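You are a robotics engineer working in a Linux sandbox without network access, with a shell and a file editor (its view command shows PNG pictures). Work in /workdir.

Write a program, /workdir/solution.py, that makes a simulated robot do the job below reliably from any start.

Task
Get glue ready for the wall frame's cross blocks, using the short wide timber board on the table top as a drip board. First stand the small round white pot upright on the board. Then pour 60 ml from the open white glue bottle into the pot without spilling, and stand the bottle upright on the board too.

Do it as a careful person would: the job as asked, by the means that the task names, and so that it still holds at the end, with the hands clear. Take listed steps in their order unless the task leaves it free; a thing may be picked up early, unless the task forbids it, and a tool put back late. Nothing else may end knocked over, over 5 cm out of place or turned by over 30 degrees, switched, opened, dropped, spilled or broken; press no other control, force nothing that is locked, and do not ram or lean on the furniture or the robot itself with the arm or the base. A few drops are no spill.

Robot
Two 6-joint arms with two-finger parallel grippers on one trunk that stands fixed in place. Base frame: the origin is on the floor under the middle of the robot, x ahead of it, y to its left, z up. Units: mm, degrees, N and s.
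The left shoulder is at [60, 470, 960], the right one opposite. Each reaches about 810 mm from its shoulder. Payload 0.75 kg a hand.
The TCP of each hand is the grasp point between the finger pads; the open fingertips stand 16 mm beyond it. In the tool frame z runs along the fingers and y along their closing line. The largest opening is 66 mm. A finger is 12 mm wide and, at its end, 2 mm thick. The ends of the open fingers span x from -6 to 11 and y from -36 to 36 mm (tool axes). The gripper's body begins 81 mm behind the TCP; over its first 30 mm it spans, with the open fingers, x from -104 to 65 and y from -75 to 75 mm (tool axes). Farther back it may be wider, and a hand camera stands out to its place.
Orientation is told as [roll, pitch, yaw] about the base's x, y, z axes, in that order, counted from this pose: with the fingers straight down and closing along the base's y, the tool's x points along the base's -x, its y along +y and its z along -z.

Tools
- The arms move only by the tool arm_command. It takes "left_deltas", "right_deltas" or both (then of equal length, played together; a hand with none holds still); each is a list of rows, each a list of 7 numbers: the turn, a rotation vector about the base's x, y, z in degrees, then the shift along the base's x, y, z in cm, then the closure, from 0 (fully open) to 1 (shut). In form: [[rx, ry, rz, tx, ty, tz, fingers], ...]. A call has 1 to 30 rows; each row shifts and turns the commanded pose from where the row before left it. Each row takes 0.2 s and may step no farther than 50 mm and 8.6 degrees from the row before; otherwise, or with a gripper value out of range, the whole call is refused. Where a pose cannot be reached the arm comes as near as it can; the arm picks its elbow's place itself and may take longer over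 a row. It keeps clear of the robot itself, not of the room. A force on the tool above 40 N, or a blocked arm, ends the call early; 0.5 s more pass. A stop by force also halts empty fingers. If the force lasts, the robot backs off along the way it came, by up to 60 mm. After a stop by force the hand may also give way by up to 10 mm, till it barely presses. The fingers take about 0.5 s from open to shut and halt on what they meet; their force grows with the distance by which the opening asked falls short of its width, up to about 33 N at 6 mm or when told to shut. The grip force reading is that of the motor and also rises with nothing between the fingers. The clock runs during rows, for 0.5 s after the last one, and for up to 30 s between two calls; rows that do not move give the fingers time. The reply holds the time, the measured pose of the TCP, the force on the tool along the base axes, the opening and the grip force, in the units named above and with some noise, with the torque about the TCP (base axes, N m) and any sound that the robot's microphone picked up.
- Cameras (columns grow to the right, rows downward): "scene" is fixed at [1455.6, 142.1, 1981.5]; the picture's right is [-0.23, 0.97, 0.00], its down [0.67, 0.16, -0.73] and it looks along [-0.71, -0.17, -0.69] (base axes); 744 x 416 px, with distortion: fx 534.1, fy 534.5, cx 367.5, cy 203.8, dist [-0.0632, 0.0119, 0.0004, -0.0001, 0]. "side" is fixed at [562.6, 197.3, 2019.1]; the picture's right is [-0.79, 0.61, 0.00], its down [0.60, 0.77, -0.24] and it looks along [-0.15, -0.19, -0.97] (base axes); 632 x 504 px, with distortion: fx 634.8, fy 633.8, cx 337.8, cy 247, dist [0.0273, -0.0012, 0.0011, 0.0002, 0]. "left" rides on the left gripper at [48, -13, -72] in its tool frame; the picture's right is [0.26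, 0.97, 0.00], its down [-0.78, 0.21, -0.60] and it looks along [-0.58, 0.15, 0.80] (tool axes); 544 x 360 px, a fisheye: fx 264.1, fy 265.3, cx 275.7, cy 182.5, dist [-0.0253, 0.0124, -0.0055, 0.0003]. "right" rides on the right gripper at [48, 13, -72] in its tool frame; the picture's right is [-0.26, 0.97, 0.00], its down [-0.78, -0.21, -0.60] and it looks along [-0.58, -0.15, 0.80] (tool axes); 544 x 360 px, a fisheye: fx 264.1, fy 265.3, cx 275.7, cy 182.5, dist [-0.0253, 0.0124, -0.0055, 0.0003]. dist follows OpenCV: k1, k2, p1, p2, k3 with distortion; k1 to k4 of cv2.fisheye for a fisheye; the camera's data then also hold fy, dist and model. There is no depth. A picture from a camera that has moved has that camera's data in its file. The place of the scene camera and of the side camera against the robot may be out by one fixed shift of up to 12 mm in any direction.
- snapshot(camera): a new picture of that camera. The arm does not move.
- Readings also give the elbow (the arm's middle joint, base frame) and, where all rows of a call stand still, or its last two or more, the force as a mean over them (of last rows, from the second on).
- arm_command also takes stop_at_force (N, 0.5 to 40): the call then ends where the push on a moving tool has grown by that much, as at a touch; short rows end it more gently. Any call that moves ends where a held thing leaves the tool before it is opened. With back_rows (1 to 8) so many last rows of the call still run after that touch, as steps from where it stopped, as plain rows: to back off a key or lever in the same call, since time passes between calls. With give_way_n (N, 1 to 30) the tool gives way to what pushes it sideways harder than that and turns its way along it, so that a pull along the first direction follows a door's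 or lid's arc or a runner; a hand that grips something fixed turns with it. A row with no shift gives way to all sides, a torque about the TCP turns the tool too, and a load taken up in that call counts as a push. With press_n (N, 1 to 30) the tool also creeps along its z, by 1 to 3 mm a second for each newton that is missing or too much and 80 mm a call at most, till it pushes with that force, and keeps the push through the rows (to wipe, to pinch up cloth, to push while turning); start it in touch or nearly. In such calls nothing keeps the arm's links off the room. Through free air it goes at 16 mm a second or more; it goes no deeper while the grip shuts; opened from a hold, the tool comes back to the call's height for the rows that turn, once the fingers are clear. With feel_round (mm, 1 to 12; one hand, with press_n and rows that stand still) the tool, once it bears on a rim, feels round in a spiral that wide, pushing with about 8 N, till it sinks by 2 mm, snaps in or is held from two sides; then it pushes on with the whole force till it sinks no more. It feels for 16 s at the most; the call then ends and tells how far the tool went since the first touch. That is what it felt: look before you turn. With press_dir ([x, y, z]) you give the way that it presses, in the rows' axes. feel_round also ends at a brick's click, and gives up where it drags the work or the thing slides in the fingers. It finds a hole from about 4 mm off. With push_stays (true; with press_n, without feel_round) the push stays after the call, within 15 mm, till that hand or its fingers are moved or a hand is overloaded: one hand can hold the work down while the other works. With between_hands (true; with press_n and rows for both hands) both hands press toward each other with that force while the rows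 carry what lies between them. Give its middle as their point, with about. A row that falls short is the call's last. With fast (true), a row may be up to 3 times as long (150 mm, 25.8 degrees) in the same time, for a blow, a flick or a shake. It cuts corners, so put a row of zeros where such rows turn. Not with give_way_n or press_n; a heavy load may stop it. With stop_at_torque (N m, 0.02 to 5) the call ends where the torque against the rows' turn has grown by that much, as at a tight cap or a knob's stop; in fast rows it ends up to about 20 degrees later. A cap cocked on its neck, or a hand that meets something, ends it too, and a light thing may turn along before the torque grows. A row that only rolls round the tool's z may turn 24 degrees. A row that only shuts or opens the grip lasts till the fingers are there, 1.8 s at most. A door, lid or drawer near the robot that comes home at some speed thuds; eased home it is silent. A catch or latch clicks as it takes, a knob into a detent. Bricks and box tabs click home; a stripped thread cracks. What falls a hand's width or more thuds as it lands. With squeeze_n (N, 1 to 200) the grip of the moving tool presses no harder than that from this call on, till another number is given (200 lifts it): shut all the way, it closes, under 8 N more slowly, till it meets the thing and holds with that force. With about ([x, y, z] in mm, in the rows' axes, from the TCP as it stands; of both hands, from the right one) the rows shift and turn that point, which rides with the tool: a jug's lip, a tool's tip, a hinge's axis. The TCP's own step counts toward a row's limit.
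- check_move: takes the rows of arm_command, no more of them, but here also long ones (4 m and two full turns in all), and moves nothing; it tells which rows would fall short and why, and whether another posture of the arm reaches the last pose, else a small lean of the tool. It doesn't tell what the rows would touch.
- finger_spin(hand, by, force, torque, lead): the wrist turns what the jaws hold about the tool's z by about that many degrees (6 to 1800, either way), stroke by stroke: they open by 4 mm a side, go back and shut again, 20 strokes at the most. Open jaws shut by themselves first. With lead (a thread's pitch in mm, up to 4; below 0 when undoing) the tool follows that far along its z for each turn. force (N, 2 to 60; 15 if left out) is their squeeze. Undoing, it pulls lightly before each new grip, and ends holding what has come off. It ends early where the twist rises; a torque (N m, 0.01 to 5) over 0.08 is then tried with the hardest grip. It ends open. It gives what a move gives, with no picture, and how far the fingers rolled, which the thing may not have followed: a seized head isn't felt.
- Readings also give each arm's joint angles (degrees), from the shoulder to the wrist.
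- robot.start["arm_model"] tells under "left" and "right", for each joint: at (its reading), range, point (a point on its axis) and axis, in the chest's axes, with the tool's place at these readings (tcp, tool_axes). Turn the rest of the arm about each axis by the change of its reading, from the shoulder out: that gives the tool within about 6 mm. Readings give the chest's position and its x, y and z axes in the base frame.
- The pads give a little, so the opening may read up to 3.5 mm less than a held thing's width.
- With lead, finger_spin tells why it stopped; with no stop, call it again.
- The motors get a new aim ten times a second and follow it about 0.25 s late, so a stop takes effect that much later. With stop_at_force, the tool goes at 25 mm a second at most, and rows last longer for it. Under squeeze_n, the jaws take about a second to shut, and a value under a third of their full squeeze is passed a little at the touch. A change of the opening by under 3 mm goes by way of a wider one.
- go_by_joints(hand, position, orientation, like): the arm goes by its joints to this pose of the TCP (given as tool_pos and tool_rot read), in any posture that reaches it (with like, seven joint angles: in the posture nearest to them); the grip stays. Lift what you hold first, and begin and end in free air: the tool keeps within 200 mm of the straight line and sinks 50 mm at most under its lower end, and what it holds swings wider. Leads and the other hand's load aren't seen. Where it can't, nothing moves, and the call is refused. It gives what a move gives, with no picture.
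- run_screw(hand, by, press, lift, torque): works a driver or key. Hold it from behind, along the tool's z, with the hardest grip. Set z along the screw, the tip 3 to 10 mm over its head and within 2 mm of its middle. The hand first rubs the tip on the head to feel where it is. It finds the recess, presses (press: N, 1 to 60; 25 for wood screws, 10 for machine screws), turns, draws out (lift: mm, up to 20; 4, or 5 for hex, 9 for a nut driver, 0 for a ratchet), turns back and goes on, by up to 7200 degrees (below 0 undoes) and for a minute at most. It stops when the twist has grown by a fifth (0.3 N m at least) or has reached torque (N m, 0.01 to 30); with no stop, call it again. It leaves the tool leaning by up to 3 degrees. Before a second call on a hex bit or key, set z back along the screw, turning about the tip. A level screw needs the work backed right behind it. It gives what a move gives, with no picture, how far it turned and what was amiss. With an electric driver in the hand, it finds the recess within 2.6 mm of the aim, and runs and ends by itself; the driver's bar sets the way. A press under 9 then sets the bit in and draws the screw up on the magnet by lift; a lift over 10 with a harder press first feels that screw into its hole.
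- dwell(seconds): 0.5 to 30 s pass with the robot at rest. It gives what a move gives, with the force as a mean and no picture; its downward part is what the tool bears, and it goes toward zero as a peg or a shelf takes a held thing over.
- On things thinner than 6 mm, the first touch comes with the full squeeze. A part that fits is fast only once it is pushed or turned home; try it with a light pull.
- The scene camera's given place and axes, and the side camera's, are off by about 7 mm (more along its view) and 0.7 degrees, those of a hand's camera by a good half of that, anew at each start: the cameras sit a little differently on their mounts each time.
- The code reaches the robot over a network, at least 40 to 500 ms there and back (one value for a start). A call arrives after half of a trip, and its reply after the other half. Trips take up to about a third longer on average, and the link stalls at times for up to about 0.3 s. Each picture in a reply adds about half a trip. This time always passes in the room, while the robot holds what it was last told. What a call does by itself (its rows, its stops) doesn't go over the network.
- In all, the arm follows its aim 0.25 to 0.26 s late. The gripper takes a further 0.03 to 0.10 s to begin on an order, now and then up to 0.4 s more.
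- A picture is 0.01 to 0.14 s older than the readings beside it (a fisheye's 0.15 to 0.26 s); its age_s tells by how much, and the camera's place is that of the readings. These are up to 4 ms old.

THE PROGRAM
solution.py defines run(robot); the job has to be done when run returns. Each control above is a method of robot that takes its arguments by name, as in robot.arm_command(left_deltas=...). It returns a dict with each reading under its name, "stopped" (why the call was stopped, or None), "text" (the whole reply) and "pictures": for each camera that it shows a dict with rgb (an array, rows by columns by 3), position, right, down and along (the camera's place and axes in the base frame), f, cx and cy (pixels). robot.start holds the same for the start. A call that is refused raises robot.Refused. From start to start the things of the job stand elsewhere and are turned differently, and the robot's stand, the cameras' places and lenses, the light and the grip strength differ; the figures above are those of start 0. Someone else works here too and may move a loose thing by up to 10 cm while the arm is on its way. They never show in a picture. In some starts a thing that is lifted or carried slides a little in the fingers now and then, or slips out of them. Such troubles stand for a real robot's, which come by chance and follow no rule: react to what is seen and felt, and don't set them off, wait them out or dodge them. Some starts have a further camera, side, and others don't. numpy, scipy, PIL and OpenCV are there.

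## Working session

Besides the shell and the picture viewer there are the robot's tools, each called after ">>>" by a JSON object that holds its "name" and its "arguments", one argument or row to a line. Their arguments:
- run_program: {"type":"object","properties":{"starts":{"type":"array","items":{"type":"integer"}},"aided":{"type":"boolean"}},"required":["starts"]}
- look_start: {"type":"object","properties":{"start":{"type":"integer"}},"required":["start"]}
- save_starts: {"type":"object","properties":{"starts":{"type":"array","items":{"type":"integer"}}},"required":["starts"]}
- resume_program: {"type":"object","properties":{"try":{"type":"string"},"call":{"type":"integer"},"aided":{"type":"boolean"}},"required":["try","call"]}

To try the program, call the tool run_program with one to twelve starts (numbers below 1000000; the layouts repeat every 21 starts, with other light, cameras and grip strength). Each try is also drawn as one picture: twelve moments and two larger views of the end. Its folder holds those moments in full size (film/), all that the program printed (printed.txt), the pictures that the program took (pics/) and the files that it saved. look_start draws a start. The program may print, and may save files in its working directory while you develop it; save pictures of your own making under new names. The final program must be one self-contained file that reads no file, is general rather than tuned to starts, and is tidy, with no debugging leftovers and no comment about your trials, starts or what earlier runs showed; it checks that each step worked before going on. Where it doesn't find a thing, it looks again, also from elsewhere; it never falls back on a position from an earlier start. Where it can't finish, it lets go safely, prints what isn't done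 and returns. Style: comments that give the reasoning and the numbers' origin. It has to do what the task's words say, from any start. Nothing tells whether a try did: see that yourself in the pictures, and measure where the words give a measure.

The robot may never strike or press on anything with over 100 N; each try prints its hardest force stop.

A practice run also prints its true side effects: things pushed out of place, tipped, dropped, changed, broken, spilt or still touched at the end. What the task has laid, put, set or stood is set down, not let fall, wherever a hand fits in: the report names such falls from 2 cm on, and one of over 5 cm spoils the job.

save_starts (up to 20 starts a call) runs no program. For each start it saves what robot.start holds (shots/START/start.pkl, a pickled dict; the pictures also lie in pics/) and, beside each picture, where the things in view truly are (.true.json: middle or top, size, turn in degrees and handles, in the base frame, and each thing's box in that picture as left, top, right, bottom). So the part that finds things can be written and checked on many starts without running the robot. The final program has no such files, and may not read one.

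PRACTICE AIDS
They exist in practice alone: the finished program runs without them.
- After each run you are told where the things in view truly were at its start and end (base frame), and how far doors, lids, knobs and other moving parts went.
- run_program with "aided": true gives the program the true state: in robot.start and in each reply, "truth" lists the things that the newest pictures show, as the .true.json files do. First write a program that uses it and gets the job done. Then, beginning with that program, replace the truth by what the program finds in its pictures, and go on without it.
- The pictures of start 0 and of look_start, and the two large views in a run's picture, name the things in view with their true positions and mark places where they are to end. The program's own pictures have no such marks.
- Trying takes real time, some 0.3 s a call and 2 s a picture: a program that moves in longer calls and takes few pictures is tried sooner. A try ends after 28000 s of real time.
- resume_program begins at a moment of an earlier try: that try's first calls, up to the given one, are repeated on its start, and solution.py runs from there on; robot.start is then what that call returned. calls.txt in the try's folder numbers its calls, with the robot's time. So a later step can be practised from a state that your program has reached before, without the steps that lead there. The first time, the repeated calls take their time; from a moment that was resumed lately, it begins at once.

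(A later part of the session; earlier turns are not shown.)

```bash
cd /workdir/dev; cat src/c_arm.py src/d_plan.py
```

```text
# ---------------------------------------------------------------- the arms

# From the robot's arm model. Joints here are: azimuth, lean of the upper arm, bend of the elbow (0 is straight),
# and the wrist's swivel, bend and roll.
UPPER_ARM, FOREARM, WRIST_TO_TCP, ELBOW_OFFSET = 305.7, 300.0, 200.0, 11.25
# From shoulder to wrist. Near the full 606 mm the joints' friction reads as a great force on the tool and stops the arm.
EASY_STRETCH, FAR_STRETCH, LAST_STRETCH = 555.0, 588.0, 598.0
FULL_OPENING = 66.0
CRUISE_Z = BENCH_Z + 270        # the gripper's body hangs up to 100 mm under the TCP, and the bottle is 168 tall
# A joint that reverses stays put until its command has crossed a band of friction. These widths are a little under
# those measured, so that making up for them does not overshoot.
FRICTION_BAND = np.array([0.3, 2.1, 1.0, 0.7, 0.7, 0.7])
FINGERS_DOWN = np.diag([-1.0, 1.0, -1.0])       # the pose from which the readings count the tool's turn

Held = namedtuple("Held", "thing foot axes")     # the thing's pose is in the tool's frame


class Arm:
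    """One arm and its gripper, moved along straight lines with the joints' friction made up for.

    The hand truly lies up to 30 mm and 7 degrees from where it is read. What the pictures show of that is kept in
    error, which shifts the whole arm, and in tilt, which holds for its camera until it moves again.
    """

    def __init__(self, robot, side):
        self.robot, self.side = robot, side
        self.inward = 1 if side == "right" else -1      # the way to turn toward the robot's middle
        self.shoulder = np.array(robot.start["chest position"]) + [60.0, -470.0 * self.inward, 0.0]
        self.error = np.zeros(3)
        self.read(robot.start)
        self.command = self.joints.copy()
        self.in_band = np.zeros(6)      # where each command lies in its friction band, from -1 to 1
        self.closure = 0.0
        self.held = None

    # Kinematics. All of these take stacks of poses as well.

    def pose_at(self, q):
        upper, fore = np.radians(q[..., 1]), np.radians(q[..., 1] + q[..., 2])
        out = UPPER_ARM * np.sin(upper) + FOREARM * np.sin(fore)
        up = UPPER_ARM * np.cos(upper) + FOREARM * np.cos(fore)
        R = about_z(q[..., 0]) @ about_y(q[..., 1] + q[..., 2]) @ about_z(q[..., 3]) @ about_y(q[..., 4]) @ about_z(q[..., 5])
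        return self.shoulder + heading(q[..., 0]) * out[..., None] + UP * up[..., None] + WRIST_TO_TCP * R[..., 2], R

    def wrist(self, p, R):
        return p - WRIST_TO_TCP * R[..., 2] - self.shoulder

    def arm_joints(self, p, R):
        w = self.wrist(p, R)
        bend = np.arccos(np.clip((norm(w)**2 - UPPER_ARM**2 - FOREARM**2) / (2 * UPPER_ARM * FOREARM), -1.0, 1.0))
        sag = np.arctan2(FOREARM * np.sin(bend), UPPER_ARM + FOREARM * np.cos(bend))
        return np.stack([bearing(w), lean(unit(w)) - np.degrees(sag), np.degrees(bend)], -1)

    def solve(self, p, R, swivel):
        """The joints for a pose. Of the wrist's two postures, the one whose swivel is nearer to the given one."""
        q = self.arm_joints(p, R)
        M = np.swapaxes(about_z(q[..., 0]) @ about_y(q[..., 1] + q[..., 2]), -1, -2) @ R
        way = np.where(np.abs(wrap(bearing(M[..., 2]) - swivel)) <= 90, 1.0, -1.0)[..., None]
        wrist = [bearing(way * M[..., 2]), way[..., 0] * lean(M[..., 2]), bearing(way * M[..., 2, :] * [-1, 1, 0])]
        return np.concatenate([q, np.stack(wrist, -1)], -1)

    def radial(self, p):
        return bearing(p - self.shoulder)

    def strain(self, p, R, swivel):
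        """Cost of a pose for the arm; about 1 is still harmless."""
        q, stretch = self.solve(p, R, swivel), norm(self.wrist(p, R))
        swivel, bend, roll = np.moveaxis(np.abs(q[..., 3:]), -1, 0)
        # With the wrist stretched, a small turn of the tool can ask half a turn of its joints.
        return (over(stretch, EASY_STRETCH, 20) + over(stretch, FAR_STRETCH, 2.5) + over(stretch, 260, -30)
                + over(q[..., 1], 72, 4) + over(swivel, 150, 10) + over(bend, 90, 8) + over(bend, 15, -3) + over(roll, 160, 5))

    # Readings and commands.

    def read(self, reply):
        self.p = reply[self.side + "_tool_pos"] + self.error
        self.tilt, self.levelled = np.eye(3), False
        self.R = Rotation.from_euler("xyz", reply[self.side + "_tool_rot"], degrees=True).as_matrix() @ FINGERS_DOWN
        self.width = reply[self.side + "_gripper_width"]
        # The pose tells the arm's joints more finely than their readings do, but not those of a stretched wrist.
        wrist = np.array(reply[self.side + "_joint angles"][4:]) * [self.inward, 1, self.inward]
        self.joints = np.append(self.arm_joints(self.p, self.R), wrist)

    def correct(self, shift):
        self.error, self.shoulder, self.p = self.error + shift, self.shoulder + shift, self.p + shift

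    def settle(self, reply, command):
        """Take in the reply to a command. Tells whether the arm got to its end."""
        lag = self.command - self.joints
        before = self.joints  # DEV
        self.read(reply)
        done = not reply["stopped"] and "out of reach" not in reply["text"]
        if done:
            self.in_band = np.clip(self.in_band + 2 * (command - self.joints - lag) / FRICTION_BAND, -1, 1)
            self.command = command
        else:       # the rest of the command is dropped
            note("STOP", self.side, reply["stopped"], self.p, reply[self.side + "_contact_force"], self.joints)  # DEV
            self.command, self.in_band = self.joints.copy(), np.zeros(6)
        trace("play", self.side, before, self.joints, self.command, self.in_band, reply, bool(self.held))  # DEV
        if self.held and self.width < self.held.thing.grip_widths[0]:
            name, self.held = self.held.thing.name, None
            raise Trouble(f"the {name} slipped out of the fingers")
        return done

    def play(self, commands):
        """Run through joint commands as rows of arm_command."""
        commands = np.vstack([self.command, commands])
        p, R = self.pose_at(commands)
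        # A row may step 50 mm and 8.6 degrees.
        size = np.maximum(norm(np.diff(p, axis=0)) / 45, norm(turn_of(R[1:] @ np.swapaxes(R[:-1], 1, 2))) / 8)
        steps = [np.linspace(a, b, max(math.ceil(n), 1) + 1)[1:] for a, b, n in zip(commands, commands[1:], size)]
        commands = np.vstack([self.command, *steps])
        for first in range(0, len(commands) - 1, 30):
            part = commands[first:first + 31]
            p, R = self.pose_at(part)
            rows = np.column_stack([turn_of(R[1:] @ np.swapaxes(R[:-1], 1, 2)), np.diff(p, axis=0) / 10,
                                    np.full(len(part) - 1, self.closure)])
            if not self.settle(self.robot.arm_command(**{self.side + "_deltas": rows.tolist()}), part[-1]):
                return False
        return True

    def hop(self, command):
        """Go to a joint command by the joints. Unlike rows this passes a stretched wrist, and it sets the command anew."""
        p, R = self.pose_at(command)
        like = np.insert(command + [0, -ELBOW_OFFSET, ELBOW_OFFSET, 0, 0, 0], 2, 0.0)
        like[::2] *= self.inward
        rpy = Rotation.from_matrix(R @ FINGERS_DOWN).as_euler("xyz", degrees=True)
        try:
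            reply = self.robot.go_by_joints(hand=self.side, position=(p - self.error).tolist(), orientation=rpy.tolist(),
                                            like=like.tolist())
        except self.robot.Refused:      # it finds no way near the end of the arm's reach; rows come as near as they can
            note("hop refused", self.joints, command)  # DEV
            return self.play([command])
        return self.settle(reply, command)

    def follow(self, path):
        """Lead the joints along a path. Each one that reverses gets its command led across its friction band."""
        commands, in_band, last = [], self.in_band, self.joints
        for q in path:
            # The command crosses by four times the wanted move, so that a tiny move cannot throw a joint far.
            in_band, last = np.clip(in_band + 8 * (q - last) / FRICTION_BAND, -1, 1), q
            commands.append(self.command + q - self.joints + (in_band - self.in_band) * FRICTION_BAND / 2)
        bends = np.array([self.command[4]] + [command[4] for command in commands])
        stretched = (np.minimum(np.abs(bends[1:]), np.abs(bends[:-1])) < 6) | (bends[1:] * bends[:-1] < 0)
        for by_joints, group in itertools.groupby(zip(stretched, commands), key=lambda pair: pair[0]):
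            part = [command for _, command in group]
            if not (self.hop(part[-1]) if by_joints else self.play(part)):
                return False
        return True

    def path_to(self, p, R, swivel, speed):
        """Joints that take the TCP along a straight line, easing in and out, while the wrist's joints turn evenly."""
        goal = self.solve(p, R, swivel)
        if np.any(np.abs(goal[3:] - [0, 10.5, 0]) > [174, 114.5, 174]) or norm(self.wrist(p, R)) > 602:      # the joints' ranges
            raise Trouble(f"the {self.side} arm cannot reach the place")
        # A row takes 0.2 s. At 100 mm/s the joints turn by up to 6 degrees a row.
        rows = max(norm(p - self.p) / 0.2, np.abs(goal - self.joints).max() / 0.06) / speed
        t = np.linspace(0, 1, math.ceil(rows) + 2)[1:, None]
        share = (t + t * t * (3 - 2 * t)) / 2
        path = self.joints + share * (goal - self.joints)
        for _ in range(10):
            path[:, :3] += 0.6 * (self.arm_joints(self.p + share * (p - self.p), self.pose_at(path)[1]) - path[:, :3])
        return path

    def move(self, p, R, swivel=None, speed=90.0, within=8.0):
        """Go to a pose at about speed (mm/s), and correct until the reading is within so many mm of it."""
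        stops = 0
        for _ in range(5):
            if not self.follow(self.path_to(p, R, self.joints[3] if swivel is None else swivel, speed)):
                stops, speed = stops + 1, speed * 0.6       # the joints' friction alone can cause a stop now and then
                if stops == 3:
                    raise Trouble(f"something stops the {self.side} arm")
            elif norm(p - self.p) < within and norm(turn_of(R @ self.R.T)) < max(within / 2, 2):
                return
            elif np.abs(self.command - self.joints).max() > 6:      # twice what friction and load explain
                self.play([self.joints])
                raise Trouble(f"the {self.side} hand has run into something")
        note("miss", self.side, p - self.p, turn_of(R @ self.R.T))  # DEV
        if norm(p - self.p) > within + 10:
            raise Trouble(f"the {self.side} arm does not get to its place")

    def shift(self, by, **options):
        self.move(self.p + by, self.R, **options)

    def drawn_in(self, p, R, stretch):
        """p, drawn level toward the shoulder until the arm is stretched no more than that."""
        while norm(self.wrist(p, R)) > stretch and norm(self.wrist(p, R) * FLAT) > 50:
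            p = p - 2 * unit(self.wrist(p, R) * FLAT)
        return p

    def travel(self, p, R, swivel, within=8.0):
        """Take the empty hand to a pose by way of the cruising height, where it does all its turning."""
        if norm(p - self.p) > 70 or norm(turn_of(R @ self.R.T)) > 30:
            self.correct(-self.error)       # in another posture the error is another
            if self.p[2] < CRUISE_Z - 30:
                self.move(self.drawn_in(self.p * FLAT + CRUISE_Z * UP, self.R, EASY_STRETCH), self.R, speed=140, within=30)
            if p[2] < CRUISE_Z - 10:
                self.move(self.drawn_in(p * FLAT + CRUISE_Z * UP, R, EASY_STRETCH), R, swivel, speed=140, within=30)
        self.move(p, R, swivel, speed=120, within=within)

    def park(self):
        """Fingers down, in front of the own shoulder and short of the bench."""
        self.travel(self.shoulder + [240.0, 0.0, 210.0], tool_axes(0.0, 90.0), 0.0, within=30)

    def roll(self, angle, per_row):
        """Turn the last joint alone, so that the others stay where friction holds them."""
        steps = np.linspace(0, angle, math.ceil(abs(angle) / per_row) + 1)[1:]
        return self.follow(self.joints + np.outer(steps, np.eye(6)[5]))

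    def tipping(self):
        """How far the tool is rolled to its right about its fingers, from closing level with the camera underneath."""
        return np.degrees(np.arctan2(self.R[2, 1], -self.R[2, 0]))

    def rise(self, by):
        """Go up by that much, and as little back as the arm's reach allows."""
        self.move(self.drawn_in(self.p + by * UP, self.R, FAR_STRETCH), self.R, speed=60, within=12)

    def open_to(self, width):
        """Set the fingers and give them time to get there."""
        self.closure, self.held = 1 - width / FULL_OPENING, None
        self.play([self.command] * 2)

    def view(self):
        return View(self.robot.snapshot(camera=self.side)["pictures"][self.side], self)

    # Holding a thing.

    def grip(self, thing, foot, axes):
        """Shut on a thing that has this pose in the tool's frame."""
        self.open_to(0)
        note("width", self.width)  # DEV
        if not thing.grip_widths[0] < self.width < thing.grip_widths[1]:
            raise Trouble(f"the fingers did not close on the {thing.name}")
        self.held = Held(thing, foot, axes)

    def carried(self):
        """The pose of the held thing."""
        return self.p + self.R @ self.held.foot, self.R @ self.held.axes

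    def carry(self, foot, R, swivel=None, **options):
        """Bring the held thing's foot to a point, or as near as the arm reaches, with the tool at R."""
        self.move(self.drawn_in(foot - R @ self.held.foot, R, LAST_STRETCH), R, swivel, **options)

    def touch_down(self, gap):
        """Lower the held thing, which hangs about gap over its support, until the hand stops sinking."""
        line, R, lowest = self.p.copy(), self.R, self.p[2] - gap - 35
        self.move(line - UP * max(gap - 14, 4), R, speed=50)
        stalls, free_lag = 0, self.command - self.joints
        while stalls < 2:
            z = self.p[2]
            if z < lowest:
                raise Trouble(f"there is nothing under the {self.held.thing.name} to stand it on")
            line[2] = z - 5
            if not self.follow([self.solve(line, R, self.joints[3])]):
                break
            stalls = stalls + 1 if z - self.p[2] < 1.5 else 0
            if z - self.p[2] > 3.5:
                free_lag = self.command - self.joints
            trace("sink", self.p[2] - lowest - 35, self.command - self.joints)  # DEV
        note("touch at", self.p[2] - lowest - 35, self.command - self.joints - free_lag)  # DEV
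        # Take back the push that has built up, or the hand would drop as it lets go.
        self.play([self.joints + free_lag])


# ---------------------------------------------------------------- planning

# The gripper's body as given, and the wrist behind it, as points in the tool's frame.
HAND = np.vstack([np.stack(grid(np.linspace(-104, 65, 7), np.linspace(-75, 75, 7), (-81, -111)), -1),
                  oval(45.0, -160.0, 8), oval(45.0, -200.0, 8)])
BODY_GRIP_Z = 96.0      # high on the bottle's straight part: the hand's body then clears bench and board
HOVER = 28.0            # things are carried this far over the board: heights are read up to 20 mm off
# Wrist postures. The bottle's arm keeps its wrist hinged sideways, which leaves the last joint room to pour.
HINGED_DOWN, HINGED_SIDEWAYS = 0.0, 70.0


def crowding(p, R, places):
    """Cost of the hand's body coming within 20 mm of the bench or of the boxes round the things at places."""
    points = p[..., None, :] + HAND @ np.swapaxes(R, -1, -2)
    gap = points[..., 2] - BENCH_Z
    for thing, foot, axes in places:
        gap = np.minimum(gap, np.max(np.abs((points - foot) @ axes) - thing.solid.max(0), -1))
    return over(gap.min(-1), 20, -6)


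def board_margin(board, points):
    """How far inside the board's edges the points lie."""
    foot, axes = board
    return np.min(BOARD_SIZE[:2] / 2 - np.abs((points - foot) @ axes)[..., :2], -1)


def board_spots(board, radius):
    """Places on the board for a foot of that radius, and what it costs to be near an edge there."""
    foot, axes = board
    spots = foot + np.stack(grid(np.arange(-105, 106, 7.5), np.arange(-30, 31, 7.5), [BOARD_SIZE[2]]), -1) @ axes.T
    spare = board_margin(board, spots) - radius
    keep = spare >= 9       # things are set down to within about that much
    return spots[keep], over(spare[keep], 33, -12) + over(spare[keep], 15, -4)


def nearness(distance):
    """Cost of the bottle standing so far from the pot. They would touch at 65 to 74 mm, as the oval is turned."""
    return over(distance, 120, -22) + over(distance, 90, -4)


def choose_pot_spot(board, pot_arm, bottle_arm, places):
    """A place that both arms reach and that leaves room for the bottle.

    With level fingers an arm reaches 715 mm from its shoulder with ease and 772 mm at its far stretch. Pouring needs
    a reserve, since the tipped bottle's weight draws the hand short.
    """
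    def level_reach(points, reserve):
        distance = norm((points - bottle_arm.shoulder) * FLAT)
        return over(distance, 715, 25) + over(distance + reserve, 772, 4)

    spots, cost = board_spots(board, POT_FOOT)
    others, other_cost = board_spots(board, BOTTLE_HALF.mean())
    cost += over(norm((spots - pot_arm.shoulder) * FLAT), 680, 22) + level_reach(spots, 10)
    cost += sum(over(norm((spots - foot) * FLAT), 100, -6) for _, foot, _ in places)
    cost += np.min(other_cost + level_reach(others, 0) + nearness(norm(spots[:, None] - others)), 1)
    return spots[np.argmin(cost + norm(spots - board[0]) / 1000)]


def upright_axes(held, azimuth, slant=0.0):
    """The tool's axes that face azimuth and hold a thing upright, however it sits in the fingers; then raised by slant."""
    R = tool_axes(0.0, 0.0)
    R = turn(turn_between(R @ held.axes[:, 2], UP)) @ R
    return about_z(azimuth) @ about_y(-slant) @ about_z(-azimuth_of(R)) @ R


def plan_landing(arm, held, spots, spot_cost, places):
    """Cost, spot and tool's axes for standing a held thing on the best of spots.

    To reach far, the fingers are raised by a slant: the thing then lands on the edge of its foot and settles.
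    The bottle would topple from 28 degrees, the squat pot from 60.
    """
    swivel, easy_turn, easy_slant = (HINGED_DOWN, 0, 10.0) if held.thing is POT else (HINGED_SIDEWAYS, 20, 3.5)
    plans = []
    for turned, slant in zip(*grid(np.arange(-36, 37, 6), np.arange(0, 2.6, 0.5) * easy_slant)):
        R = upright_axes(held, arm.radial(spots) + turned, slant)
        p = spots - R @ held.foot
        cost = spot_cost + arm.strain(p + HOVER * UP, R, swivel)
        cost += ((turned - easy_turn) / 40)**2 + (slant / easy_slant)**2
        best = np.argsort(cost)[:12]        # the hand's room is costly to work out
        cost = cost[best] + crowding(p[best], R[best], places)
        plans.append((cost.min(), spots[best[cost.argmin()]], R[best[cost.argmin()]]))
    return min(plans, key=lambda plan: plan[0])


def plan_bottle_landing(arm, held, board, pot_foot, places, hovering_at=None):
    spots, cost = board_spots(board, BOTTLE_HALF.mean())
    cost += nearness(norm((spots - pot_foot) * FLAT))
    if hovering_at is not None:     # among spots that are as good, stay
        cost += np.minimum(norm((spots - hovering_at) * FLAT), 20) / 40
    return plan_landing(arm, held, spots, cost, places)


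def rim_grip(foot, azimuth, down, side):
    """The pose that pinches the pot's wall on its left (side 1) or right (-1), one finger inside and one outside."""
    # The fingers widen toward the hand, and the flatter they lie the sooner their lower edge meets the rim behind
    # the pinch. So they go in a little ahead of the pot's middle, and less deep when flat.
    z = POT_HEIGHT + np.interp(down, [30, 45, 55], [3, -2, -7])
    p = foot + UP * z + heading(azimuth + 90 * side) * (POT_RIM - 2.5) + heading(azimuth) * 6
    return p, turn(-7 * side * heading(azimuth)) @ tool_axes(azimuth, down)       # the wall flares by 7 degrees


def plan_pot_grip(arm, foot, spot, places):
    """Azimuth, pitch and side of a pinch that also suits standing the pot on spot. Steep is safe, flat reaches far."""
    turns, plans = np.arange(-40.0, 41, 5), []
    for down, side in itertools.product(range(30, 66, 5), (-1, 1)):
        p, R = rim_grip(foot, arm.radial(foot) + turns, down, side)
        cost = arm.strain(p, R, HINGED_DOWN) + crowding(p, R, places) + (turns / 40)**2
        held = Held(POT, (foot - p[0]) @ R[0], R[0].T)
        cost += plan_landing(arm, held, spot[None], 0.0, places)[0] + over(down, 62, -15) + over(down, 55, -3.5)
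        plans.append((cost.min(), arm.radial(foot) + turns[cost.argmin()], down, side))
    return min(plans)[1:]


def pour_pose(rim, held, azimuth, down, roll):
    """The tool's pose at a roll, for the bottle as it is held.

    Drips fall straight down and a full stream lands 20 mm ahead, so the mouth stays 10 mm short of the middle
    of the rim. It comes down as the bottle tips, at the rate that a pure roll gives, to 36 mm over the rim.
    """
    R = tool_axes(azimuth, down, roll)
    along = R @ held.axes[:, 2]
    foot_clear = MOUTH_Z * along[..., 2] + BOTTLE_HALF[1] * norm(along * FLAT) + 22 - POT_HEIGHT
    height = np.maximum(36 + 1.15 * np.maximum(93 - lean(along), 0), foot_clear)
    mouth = rim - 10 * unit(along * FLAT) + UP * height[..., None]
    return mouth - MOUTH_Z * along - R @ held.foot, R


def plan_pour(arm, held, pot_foot, places):
    """Cost, azimuth and pitch of the tool for pouring. The tool points left of the pot and tips to its right."""
    grip_down = lean(upright_axes(held, 0.0)[:, 2]) - 90
    turns, down = grid(np.arange(10, 51, 5), np.arange(5, 31, 5))
    azimuth, cost = arm.radial(pot_foot) + turns, ((down - grip_down) / 15)**2 + ((turns - 28) / 20)**2
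    for roll in (70.0, 100.0):
        p, R = pour_pose(pot_foot + UP * POT_HEIGHT, held, azimuth, down, roll)
        cost += (arm.strain(p, R, HINGED_SIDEWAYS) + crowding(p, R, places)) / 2
    return cost.min(), azimuth[cost.argmin()], down[cost.argmin()]


def plan_bottle_grip(arm, bottle, board, pot_foot, places):
    """Azimuth and pitch for gripping the bottle across its narrow way, with a view to pouring and standing it."""
    foot, axes = bottle
    end, skew = grid((0, 180), np.arange(-35, 36, 5))
    azimuth, plans = bearing(axes[:, 0]) + end + skew, []
    for down in (5.0, 10.0, 15.0, 20.0, 25.0):
        p, R = foot + UP * BODY_GRIP_Z, tool_axes(azimuth, down)
        # Skewed by 35 degrees the bottle is 52 mm wide, which still leaves 7 mm beside each finger.
        cost = (skew / 18)**2 + over(down, 20, -12) + over(down, 20, 8)
        for back in (0, 55, 110):
            pose = p - heading(azimuth) * back, R
            cost += (arm.strain(*pose, HINGED_SIDEWAYS) + crowding(*pose, places)) / 2
        in_tool = tool_axes(0.0, down).T
        held = Held(BOTTLE, -BODY_GRIP_Z * in_tool[:, 2], in_tool)
        cost += plan_pour(arm, held, pot_foot, places)[0] + plan_bottle_landing(arm, held, board, pot_foot, places)[0]
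        plans.append((cost.min(), azimuth[cost.argmin()], down))
    note("plan bottle", np.array(min(plans)))  # DEV
    return min(plans)[1:]


# How a hand's camera looks at a place: at a point so high over it, from out mm away and up mm higher, and so many
# degrees off the tool's direction. The picture spans 76 degrees from that direction; the fingertips show at 28.
Stance = namedtuple("Stance", "height out up off")
WIDE_LOOK = Stance(0, 200, 360, 22)         # through the clear field over the fingertips
CLOSE_LOOK = Stance(50, 165, 250, 31)       # the fingers pass well over the bottle
BOARD_LOOK = Stance(80, 250, 260, 33)       # takes in a bottle that hangs over the board
GLUE_LOOK = Stance(50, 145, 175, 38)        # takes in the pot's far wall and the bottle's mouth over it


def plan_overlook(arm, place, stance):
    """A pose, rolled over so that the camera is on top, that shows a place midway between the fingers.

    The tool points inward of the place: that gives the wrist room for the half turn and leaves room for the other hand.
    """
    turns, = grid(np.arange(5, 46, 5))
    R = tool_axes(arm.radial(place) + arm.inward * turns, np.degrees(np.arctan2(stance.up, stance.out)) - stance.off, 180.0)
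    camera = np.array([48.0, 13.0 * arm.inward, -72.0])     # the fingers pass about 90 mm from it
    sight = unit(about_y(-stance.off)[:, 2] - [0, camera[1] / 90, 0]) * math.hypot(stance.out, stance.up)
    p = place + UP * stance.height - R @ (camera + sight)
    best = np.argmin(arm.strain(p, R, 60.0 * arm.inward) + ((turns - 18) / 15)**2)
    return p[best], R[best], 60.0 * arm.inward
```

```bash
cd /workdir/dev; cat src/e_job.py; cat build.py; cat n.sh; cat own.py; cat inhand.py
```

```text
# ---------------------------------------------------------------- the job

# Search merit and fit quality: true finds score about 0.3 to 0.5 in both, look-alikes 0.2 at most.
GOOD_MERIT, GOOD_FIT = 0.14, 0.22
BOARD_Z = BENCH_Z + BOARD_SIZE[2]
ML_PER_DEGREE = 13.0    # near level, the glue's surface in the bottle is 150 by 64 mm and swings about the lip
ENOUGH_ML = DOSE_ML - 2
SAFE_ROLL = 62.0        # even a nearly full bottle would not run before about 68 degrees


class Job:
    def __init__(self, robot):
        self.robot = robot
        self.right, self.left = Arm(robot, "right"), Arm(robot, "left")
        self.cameras = [camera for camera in ("scene", "side") if camera in robot.start["pictures"]]
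        self.at = {}            # the poses of the standing things, by name
        self.refuted = {}       # the places where a close look has just found nothing, by name
        self.origin = {}        # for each arm, the joints with which it had lifted its thing, and by how much
        self.volume = 0.0
        self.undone = ["the pot is not on the board", "the glue is not poured", "the bottle is not on the board"]

    def places(self, *things):
        return [(thing, *self.at[thing.name]) for thing in things if thing.name in self.at]

    def support(self, thing, foot):
        """The height at which a thing stands whose foot is seen there. Near the board's edge the height seen decides."""
        if thing is BOARD or board_margin(self.at["board"], foot) + (foot[2] - (BENCH_Z + BOARD_Z) / 2) / 2 < 0:
            return BENCH_Z
        return BOARD_Z

    # Looking.

    def sightings(self, view, thing, centre, span, last):
        """Good finds of a thing round centre or on the board, as (merit, Fit). Those near its last pose count more."""
        areas = [(centre * FLAT + UP * BENCH_Z, span)]
        if thing is not BOARD and norm((self.at["board"][0] - centre) * FLAT) < max(span) + BOARD_SIZE[0] / 2:
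            areas.append((self.at["board"][0] * FLAT + UP * BOARD_Z, (144, 144)))
        others = [foot for other, foot, _ in self.places(POT, BOTTLE) if thing is not other and thing is not BOARD]
        found = []
        for middle, half in areas:
            guesses = [last] if last and last[0][2] == middle[2] else []
            for merit, f in search(view, thing, middle, half, guesses):
                if guesses and norm((f.foot - last[0]) * FLAT) < 40:     # there, a good contour is proof enough
                    merit = max(1.5 * merit, f.quality * GOOD_MERIT / GOOD_FIT)
                free = all(norm((f.foot - other) * FLAT) > 55 for other in others)
                if merit > GOOD_MERIT and free and self.support(thing, f.foot) == middle[2]:
                    found.append((merit, f))
        return found

    def locate(self, views, thing, last):
        """Find a thing anywhere in reach: in the fixed cameras' views, or else with the free hands' cameras."""
        found = [entry for view in views for entry in self.sightings(view, thing, np.array([580.0, 0, 0]), (288, 624), last)]
        if thing.name in self.refuted:
            place = self.refuted.pop(thing.name)
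            found = [entry for entry in found if norm((entry[1].foot - place) * FLAT) > 40]
        for arm, y in ((self.right, -150), (self.left, 150), (self.right, -400), (self.left, 400)):
            if not found and not arm.held:
                centre = np.array([580.0, y, BENCH_Z])
                arm.travel(*plan_overlook(arm, centre, WIDE_LOOK), within=30)
                found = self.sightings(arm.view(), thing, centre, (240, 240), last)
                arm.park()
        if not found:
            raise Trouble(f"the {thing.name} is nowhere to be seen")
        best = max(found, key=lambda entry: entry[0])[1]
        foot = np.mean([f.foot for _, f in found if norm(f.foot - best.foot) < 25], 0)
        self.at[thing.name] = foot * FLAT + UP * self.support(thing, best.foot), best.axes
        note("located", thing.name, self.at[thing.name][0] - true(thing)[0], [round(float(m), 2) for m, _ in found])  # DEV

    def survey(self):
        """Find everything that is not in a hand, afresh."""
        views = [View(self.robot.snapshot(camera=camera)["pictures"][camera]) for camera in self.cameras]
        before, self.at = self.at, {}
        for thing, in_hand in ((BOARD, None), (POT, self.right.held), (BOTTLE, self.left.held)):
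            if not in_hand:
                self.locate(views, thing, before.get(thing.name))

    def level(self, view, thing, f, z):
        """Take in the fit of a standing thing in a hand's view.

        Such a thing is upright and at a known height, so its tilt and height in the view are the hand's errors. So are
        the first 25 mm of its shift, unless the hand has been levelled already; the rest is a move of the thing.
        """
        arm = view.arm
        shift = (self.at[thing.name][0] - f.foot) * FLAT
        shift *= 0 if arm.levelled else 25 / max(norm(shift), 25)
        self.at[thing.name] = (f.foot + shift) * FLAT + z * UP, f.axes
        arm.correct(self.at[thing.name][0] - f.foot)
        arm.tilt, arm.levelled = arm.tilt @ f.tilt, True
        view.place_camera()

    def inspect(self, arm, thing, stance):
        """Look down on a thing with a hand's camera, following it if it has been moved. Gives the levelled view."""
        tilt, aimed = np.eye(3), False
        for _ in range(4):
            foot, axes = self.at[thing.name]
            p, R, swivel = plan_overlook(arm, foot, stance)
            arm.travel(p, tilt @ R, swivel, within=6 if aimed else 16)
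            view = arm.view()
            found = self.sightings(view, thing, foot, (144, 144), (foot, axes))
            if not found:
                self.refuted[thing.name] = foot
                break
            f = max(found, key=lambda entry: entry[0])[1]
            judge("inspect %s" % [round(float(m), 2) for m, _ in found], thing, view, f)  # DEV
            z = self.support(thing, f.foot)
            if norm(f.foot - foot) > 70:
                self.at[thing.name] = f.foot * FLAT + z * UP, f.axes
                continue
            self.level(view, thing, f, z)
            # A hand that is far off its stance may hide a part of the thing behind a finger, which spoils the fit.
            miss = (self.at[thing.name][0] - arm.p) @ arm.tilt.T @ arm.R - (foot - p) @ R
            note("aim", miss)  # DEV
            if aimed or norm(miss) < 0.08 * math.hypot(stance.out, stance.up):
                return view
            tilt, aimed = arm.tilt, True
        raise Trouble(f"the {thing.name} cannot be made out from close by")

    def update(self, view, thing):
        """Follow up a standing thing in a hand's view, and level the view by it."""
        foot, axes = self.at[thing.name]
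        f = track(view, thing, foot, axes, (15, 15, 1.5, 0.4, 0.4, 6) if view.arm.levelled else (15, 15, 10, 4, 4, 6))
        judge("update", thing, view, f)  # DEV
        if f.quality < GOOD_FIT:
            raise Trouble(f"the {thing.name} is not where it was")
        self.level(view, thing, f, foot[2])

    def update_on_board(self, view, thing):
        """Correct and give the pose of a thing that stands on the board, from a view that is levelled by the board."""
        f = track(view, thing, *self.at[thing.name], (15, 15, 8, 2, 2, 8))
        judge("on board", thing, view, f)  # DEV
        if f.quality < GOOD_FIT:
            raise Trouble(f"the {thing.name} is not where it was")
        ray = shown(view, f)[0] - view.eye      # where the line of sight to its foot meets the board
        self.at[thing.name] = (view.eye + ray * (BOARD_Z - view.eye[2]) / ray[2]) * FLAT + BOARD_Z * UP, f.axes
        return self.at[thing.name]

    def confirm(self, arm, thing):
        """A last look before the fingers go round a thing. So close, only a part of it shows: enough to tell if it is gone."""
        view = arm.view()
        f = track(view, thing, *self.at[thing.name], (15, 15, 5, 4, 4, 6))
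        judge("confirm", thing, view, f)  # DEV
        if f.quality < 0.7 * GOOD_FIT or norm((f.foot - self.at[thing.name][0]) * FLAT) > 14:
            raise Trouble(f"the {thing.name} is not where it was")

    @staticmethod
    def update_held(view, arm):
        """Correct the pose of a held thing from the other hand's levelled view. Tells whether it was seen."""
        held, pivot = arm.held, arm.p
        foot, axes = arm.carried()
        # A thing can swing about the fingers' closing line, so if it is not found at once it is sought swung too.
        for swing in (0, 15, -15, 30, -30):
            swung = turn(swing * arm.R[:, 1])
            start = pivot + swung @ (foot - pivot)
            tried = track(view, held.thing, start, swung @ axes, (12, 12, 10, 5, 5, 8), pivot)
            if not swing or tried.quality > f.quality + 0.03:
                f, shift, in_tool = tried, tried.tilt @ (tried.foot - start), arm.R.T @ tried.tilt @ swung
            if f.quality > 1.25 * GOOD_FIT:
                break
        judge("held %d" % swing, held.thing, view, f, pivot)  # DEV
        if f.quality < GOOD_FIT:
            return False
        arm.held = Held(held.thing, in_tool @ arm.R @ held.foot, arm.R.T @ f.tilt @ f.axes)
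        arm.correct(shift)
        return True

    def stands_on_board(self, thing, view=None):
        """Whether a thing stands upright with its whole foot on the board, in a view that is levelled by the board."""
        if thing.name not in self.at or self.at[thing.name][0][2] != BOARD_Z:
            return False
        foot, axes = self.update_on_board(view or self.inspect(self.right, BOARD, BOARD_LOOK), thing)
        spare = board_margin(self.at["board"], foot + thing.solid[thing.solid[:, 2] == 0] @ axes.T).min()
        note("STANDS", thing.name, "spare", spare, "true margin", board_margin((true(BOARD)[0], about_z(true(BOARD)[1])), true(thing)[0]))  # DEV
        return spare > -3       # the fits are good to about that much

    # Taking up and setting down.

    def take_up(self, arm, thing, foot, axes):
        """Shut on a thing that has this pose in the tool's frame, and lift it to the carrying height."""
        arm.grip(thing, foot, axes)
        note("own", len(_LOG['shots']), arm.held.foot); arm.view()  # DEV
        rise = BOARD_Z + HOVER - self.at.pop(thing.name)[0][2]
        self.origin[arm] = arm.joints, 0.0
        arm.rise(rise)
        self.origin[arm] = arm.joints, rise
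        note("own", len(_LOG['shots'])); arm.view()  # DEV

    def carry_back(self, arm):
        """Bring the held thing over the place where it came from, which is known to be clear."""
        joints, _ = self.origin[arm]
        arm.move(*arm.pose_at(joints), joints[3], speed=60)

    def put_back(self, arm):
        self.carry_back(arm)
        arm.touch_down(self.origin[arm][1])
        self.let_go(arm)

    def let_go(self, arm):
        """Open, and leave the way that the fingers came: up from the pot's rim, back from the bottle."""
        if arm is self.right:
            arm.open_to(14)     # a leaning pot slides gently down between the fingers
            arm.open_to(36)     # wider, and the inner finger would meet the wall as the pot narrows
            arm.rise(45)
        else:
            arm.open_to(FULL_OPENING)
            arm.shift(-75 * heading(azimuth_of(arm.R)) + 10 * UP, speed=60, within=15)
        arm.closure = 0.0

    def set_down(self, arm, watcher, plan):
        """Stand the held thing on the board; plan() gives the landing as things stand at the moment.

        The other hand's camera sees thing and board together, so that neither arm's error matters.
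        """
        thing, seen = arm.held.thing, False
        for _ in range(5):
            _, spot, R = plan()
            note("set_down", spot + HOVER * UP - arm.carried()[0], "lean", lean(arm.carried()[1][:, 2]), true(thing)[2], "slant", lean(R @ arm.held.axes[:, 2]), "error", arm.error, "margin", board_margin(self.at["board"], spot), "stretch", norm(arm.wrist(spot + HOVER * UP - R @ arm.held.foot, R)))  # DEV
            if seen and norm((spot - arm.carried()[0]) * FLAT) < 6 and lean(arm.R @ R[2]) < 5:
                break
            arm.carry(spot + HOVER * UP, R, HINGED_DOWN if thing is POT else HINGED_SIDEWAYS, speed=80, within=4)
            view = watcher.view()
            self.update(view, BOARD)
            seen = self.update_held(view, arm)
        foot, axes = arm.carried()
        arm.touch_down((foot + thing.solid @ axes.T)[:, 2].min() - BOARD_Z)
        self.at[thing.name] = foot * FLAT + BOARD_Z * UP, about_z(bearing(axes[:, 0]))
        self.let_go(arm)
        view = watcher.view()
        self.update(view, BOARD)
        if not self.stands_on_board(thing, view):
            raise Trouble(f"the {thing.name} stands over the board's edge")

    # The pot.

    def pot_spot(self):
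        return choose_pot_spot(self.at["board"], self.right, self.left, self.places(BOTTLE))

    def pick_pot(self):
        arm = self.right
        self.inspect(arm, POT, CLOSE_LOOK)
        foot = self.at["pot"][0]
        azimuth, down, side = plan_pot_grip(arm, foot, self.pot_spot(), self.places(BOARD, BOTTLE))
        note("plan pot", down, side, azimuth)  # DEV
        # From here the camera, which sits under the tool, sees the whole pot between the fingers.
        arm.travel(foot - 70 * heading(azimuth) + 85 * UP, tool_axes(azimuth, np.clip(down, 45, 60)), HINGED_DOWN)
        self.update(arm.view(), POT)
        foot, tilt = self.at["pot"][0], arm.tilt
        p, R = rim_grip(foot, azimuth, down, side)
        R = tilt @ R
        arm.closure = 1 - 44 / FULL_OPENING
        arm.move(arm.drawn_in(p + 40 * UP, R, LAST_STRETCH), R, HINGED_DOWN, within=5)
        self.confirm(arm, POT)
        arm.move(p, R, speed=50, within=4)
        self.take_up(arm, POT, (foot - arm.p) @ tilt.T @ arm.R, arm.R.T @ tilt)

    def stand_pot(self):
        if self.left.held:      # its camera is needed
            self.put_back(self.left)
        self.inspect(self.left, BOARD, BOARD_LOOK)
        if not self.right.held:
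            self.pick_pot()

        def plan():
            return plan_landing(self.right, self.right.held, self.pot_spot()[None], 0.0, self.places(BOARD, BOTTLE))

        self.set_down(self.right, self.left, plan)

    # The bottle.

    def pick_bottle(self):
        arm = self.left
        self.inspect(arm, BOTTLE, CLOSE_LOOK)
        azimuth, down = plan_bottle_grip(arm, self.at["bottle"], self.at["board"], self.at["pot"][0], self.places(BOARD, POT))
        R = tool_axes(azimuth, down)
        arm.travel(self.at["bottle"][0] + BODY_GRIP_Z * UP - 110 * heading(azimuth), R, HINGED_SIDEWAYS)
        for back in (60, -2):       # at 60 mm the fingertips are still short of the bottle
            self.update(arm.view(), BOTTLE)
            arm.move(self.at["bottle"][0] + BODY_GRIP_Z * UP - back * heading(azimuth), arm.tilt @ R, speed=50, within=4)
        # The fingers centre the bottle and turn its long axis their way.
        self.take_up(arm, BOTTLE, (self.at["bottle"][0] - arm.p) @ R * [1, 0, 1], R.T @ about_z(azimuth))

    def stand_bottle(self):
        arm = self.left
        if not arm.held:
            self.pick_bottle()

        note("own", len(_LOG['shots'])); arm.view()  # DEV
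        view = self.inspect(self.right, BOARD, BOARD_LOOK)
        self.update_on_board(view, POT)
        if board_margin(self.at["board"], arm.carried()[0]) > -60:      # then it is in the picture
            self.update_held(view, arm)

        def plan():
            return plan_bottle_landing(arm, arm.held, self.at["board"], self.at["pot"][0], self.places(BOARD, POT), arm.carried()[0])

        self.set_down(arm, self.right, plan)

    # The glue.

    def watch_pot(self):
        """The right hand's levelled view of the pot; measures the glue in it."""
        view = self.right.view()
        self.update(view, POT)
        self.volume = glue_volume(view, self.at["pot"][0])
        return view

    def mouth_offset(self):
        """How far the bottle's mouth is from its place, which is 10 mm short of the pot's middle."""
        foot, axes = self.left.carried()
        return (foot + MOUTH_Z * axes[:, 2] + 10 * unit(axes[:, 2] * FLAT) - self.at["pot"][0]) * FLAT

    def pouring_aim(self):
        return plan_pour(self.left, self.left.held, self.at["pot"][0], self.places(BOARD, POT))[1:]

    def tip_until_it_runs(self):
        """Tip the bottle step by step, keeping its mouth over the pot, until the glue in the pot grows."""
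        arm, before, roll, doubts = self.left, self.volume, SAFE_ROLL, 0
        spare = 25      # the loaded arm sags by up to that much unseen
        while True:
            if roll == SAFE_ROLL:
                aim = self.pouring_aim()
            p, R = pour_pose(self.at["pot"][0] + POT_HEIGHT * UP, arm.held, *aim, roll)
            arm.move(arm.drawn_in(p + spare * UP, R, LAST_STRETCH), R, speed=50, within=5)
            seen = self.update_held(self.watch_pot(), arm)
            tilt = lean(arm.carried()[1][:, 2])
            note("roll", roll, "tilt", tilt, true(BOTTLE)[2], "mouth", self.mouth_offset(), "error", arm.error, "str", norm(arm.wrist(arm.p, arm.R)), "ml", self.volume)  # DEV
            if roll == SAFE_ROLL or self.volume > before: note("own", len(_LOG['shots'])); arm.view()  # DEV
            if self.volume > before + (2 if before else 0):
                return
            # At the end of its reach the arm may not get nearer. Up to 21 mm off, the stream still clears the rim.
            if seen and norm(self.mouth_offset()) < 12 + 3 * doubts:
                # Near level, a step lets out half a dose at the most.
                roll, doubts = roll + (6.0 if tilt < 72 else DOSE_ML / 2 / ML_PER_DEGREE), 0
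            else:
                doubts += 1
            spare = 0 if seen else spare
            if doubts > 3:
                raise Trouble("the bottle's mouth cannot be seen over the pot")
            if roll > 125:
                raise Trouble("no glue comes out of the bottle")

    def dose(self, last):
        """Pour in pulses, beginning with the bottle just running; last is what the pot held before it ran.

        Falling glue heaps up in the pot and hides 5 to 10 ml, so the bottle is tipped back for each measurement.
        A pulse lets out a good half of what stands over the lip; the rest is allowed for in the next one.
        """
        arm = self.left
        depth = arm.tipping()
        for _ in range(16):
            arm.roll(depth - 9 - arm.tipping(), 5.0)
            self.robot.dwell(seconds=0.8)
            seen = self.update_held(self.watch_pot(), arm)
            missing, gained = DOSE_ML - self.volume, max(self.volume - last, 0)
            note("ML", self.volume, "depth", depth, "mouth", self.mouth_offset())  # DEV
            if self.volume > ENOUGH_ML:
                return
            if seen and norm(self.mouth_offset()) > 15:     # the bottle has slid in the fingers
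                arm.carry(arm.carried()[0] - self.mouth_offset(), arm.R, speed=40, within=4)
            # Never more than 5 ml too much stands over the lip, so even runny glue cannot overshoot by more.
            depth += np.clip((min(1.6 * missing, missing + 5) - 0.8 * gained) / ML_PER_DEGREE, -1.5, 2.3)
            last = self.volume
            arm.roll(depth - arm.tipping(), 2.0)
            note("pulse", arm.tipping(), true(BOTTLE)[2])  # DEV
            self.robot.dwell(seconds=1.5)
        raise Trouble("no more glue comes out of the bottle")

    def pour(self):
        arm = self.left
        if not arm.held:
            self.pick_bottle()
        before = self.volume = glue_volume(self.inspect(self.right, POT, GLUE_LOOK), self.at["pot"][0])
        if before > ENOUGH_ML:
            return
        azimuth = self.pouring_aim()[0]
        # The foot dips by 15 mm on the way between upright and tipped.
        beside = self.at["pot"][0] + 120 * heading(azimuth + 90) + (HOVER + 20) * UP, upright_axes(arm.held, azimuth)
        arm.carry(*beside, HINGED_SIDEWAYS)
        note("own", len(_LOG['shots'])); arm.view()  # DEV
        try:
            self.tip_until_it_runs()
            self.dose(before)
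        finally:
            if arm.held:    # stop the glue first, and let the last drip fall into the pot
                arm.roll(min(SAFE_ROLL - arm.tipping(), 0), 6.0)
                arm.carry(*beside, speed=60, within=12)

    # The whole.

    def do_what_is_left(self):
        self.survey()
        if not self.stands_on_board(POT):
            self.stand_pot()
        self.undone = ["the glue is not poured", "the bottle is not on the board"]
        if self.volume <= ENOUGH_ML:
            self.pour()
        self.undone = ["the bottle is not on the board"]
        if not self.stands_on_board(BOTTLE):
            self.stand_bottle()
        self.undone = ["the hands are not clear"]
        self.clear_hands()
        self.undone = ["pot and bottle could not both be seen on the board at the end"]
        self.survey()
        if any(foot[2] != BOARD_Z for _, foot, _ in self.places(POT, BOTTLE)):
            raise Trouble("something has left the board")

    def clear_hands(self):
        """Take the hands out of the way: a loaded one back over where its load came from, an empty one home."""
        for arm in (self.left, self.right):
            if arm.held:
                self.carry_back(arm)
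            else:
                if arm.closure > 0.9 or arm.p[2] < BENCH_Z + 140:
                    self.let_go(arm)
                arm.closure = 0.0
                arm.park()


def run(robot):
    job = Job(robot)
    for attempt in range(7):
        try:
            if attempt:
                job.clear_hands()
            else:       # this makes the commanded poses known
                job.left.hop(job.left.joints)
                job.right.hop(job.right.joints)
            job.do_what_is_left()
            print(f"Done: pot and bottle stand on the board, with {job.volume:.0f} ml of glue in the pot.")
            return
        except Trouble as trouble:
            print(f"Trouble: {trouble}.")
            note("TROUBLE", str(trouble))  # DEV
    for arm in (job.left, job.right):
        try:
            if arm.held:
                job.put_back(arm)
            arm.park()
        except Trouble as trouble:
            print(f"Trouble: {trouble}.")
    print("Not done:", "; ".join(job.undone) + ".")
import sys,glob,re
src=''.join(open(f).read() for f in sorted(glob.glob('/workdir/dev/src/*.py')))
open('/workdir/dev/main.py','w').write(src+'\n'+open('/workdir/dev/hook.py').read())
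final=''.join(l for l in src.splitlines(True) if not l.rstrip().endswith('# DEV'))
mode=sys.argv[1] if len(sys.argv)>1 else ''
if mode=='dev': open('/workdir/solution.py','w').write(open('/workdir/dev/main.py').read())
if mode=='final': open('/workdir/solution.py','w').write(final)
#!/bin/bash
# short notes
grep -v "update pot #[0-9]* q 0.[4-7]" /workdir/runs/$1/notes.txt | grep -v "pulse\|held 0 bottle #[0-9]* q 0.[345].* yaw .* tilt \[ *-*[01]\.[0-9]* *-*[01]\.[0-9]* *\]" | awk '/ roll /{r++; if(r>3 && $0 !~ /ml [1-9]/) next} {print}' | cut -c1-${2:-170}
from u import *
def owns(run):
    L=log(run); return L,[e[2][1] for e in L['trace'] if e[0]=='note' and e[2][0]=='own']
if __name__=='__main__':
    ims=[]
    for run in sys.argv[1:]:
        L,ks=owns(run); print(run,ks)
        ks=[k for k in ks if L['shots'][k]['cam']=='left']
        for k in [ks[0],ks[1],ks[3],ks[-2]]:
            im=shot(L,k).lens['rgb'][:,:,::-1].copy(); cv2.putText(im,'%s %d w%.1f'%(run,k,L['shots'][k]['r']['left_gripper_width']),(3,14),0,0.5,(0,255,255),1); ims.append(im)
    cv2.imwrite('v.png',mont(ims,4))
from u import *
from scipy.spatial.transform import Rotation
for run in sys.argv[1:]:
    L=log(run); print(run)
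    for k,s in enumerate(L['shots']):
        r=s['r']
        for side,name,wr in (('left','glue bottle',(20,55)),('right','glue pot',(1,12))):
            w=r[side+'_gripper_width']; t=s['truth'].get(name)
            if t and wr[0]<w<wr[1]:
                p=np.array(r[side+'_tool_pos']); R=Rotation.from_euler('xyz',r[side+'_tool_rot'],degrees=True).as_matrix()@M.FINGERS_DOWN
                print(k,s['cam'],'t%.0f'%r['time'],side,'w',w,'F',r[side+'_finger_force'],'centre in tool',(np.array(t['centre'])-p)@R,'tilt',t['tilt'],'tool x tilt %.0f'%M.lean(-R[:,0]))
```

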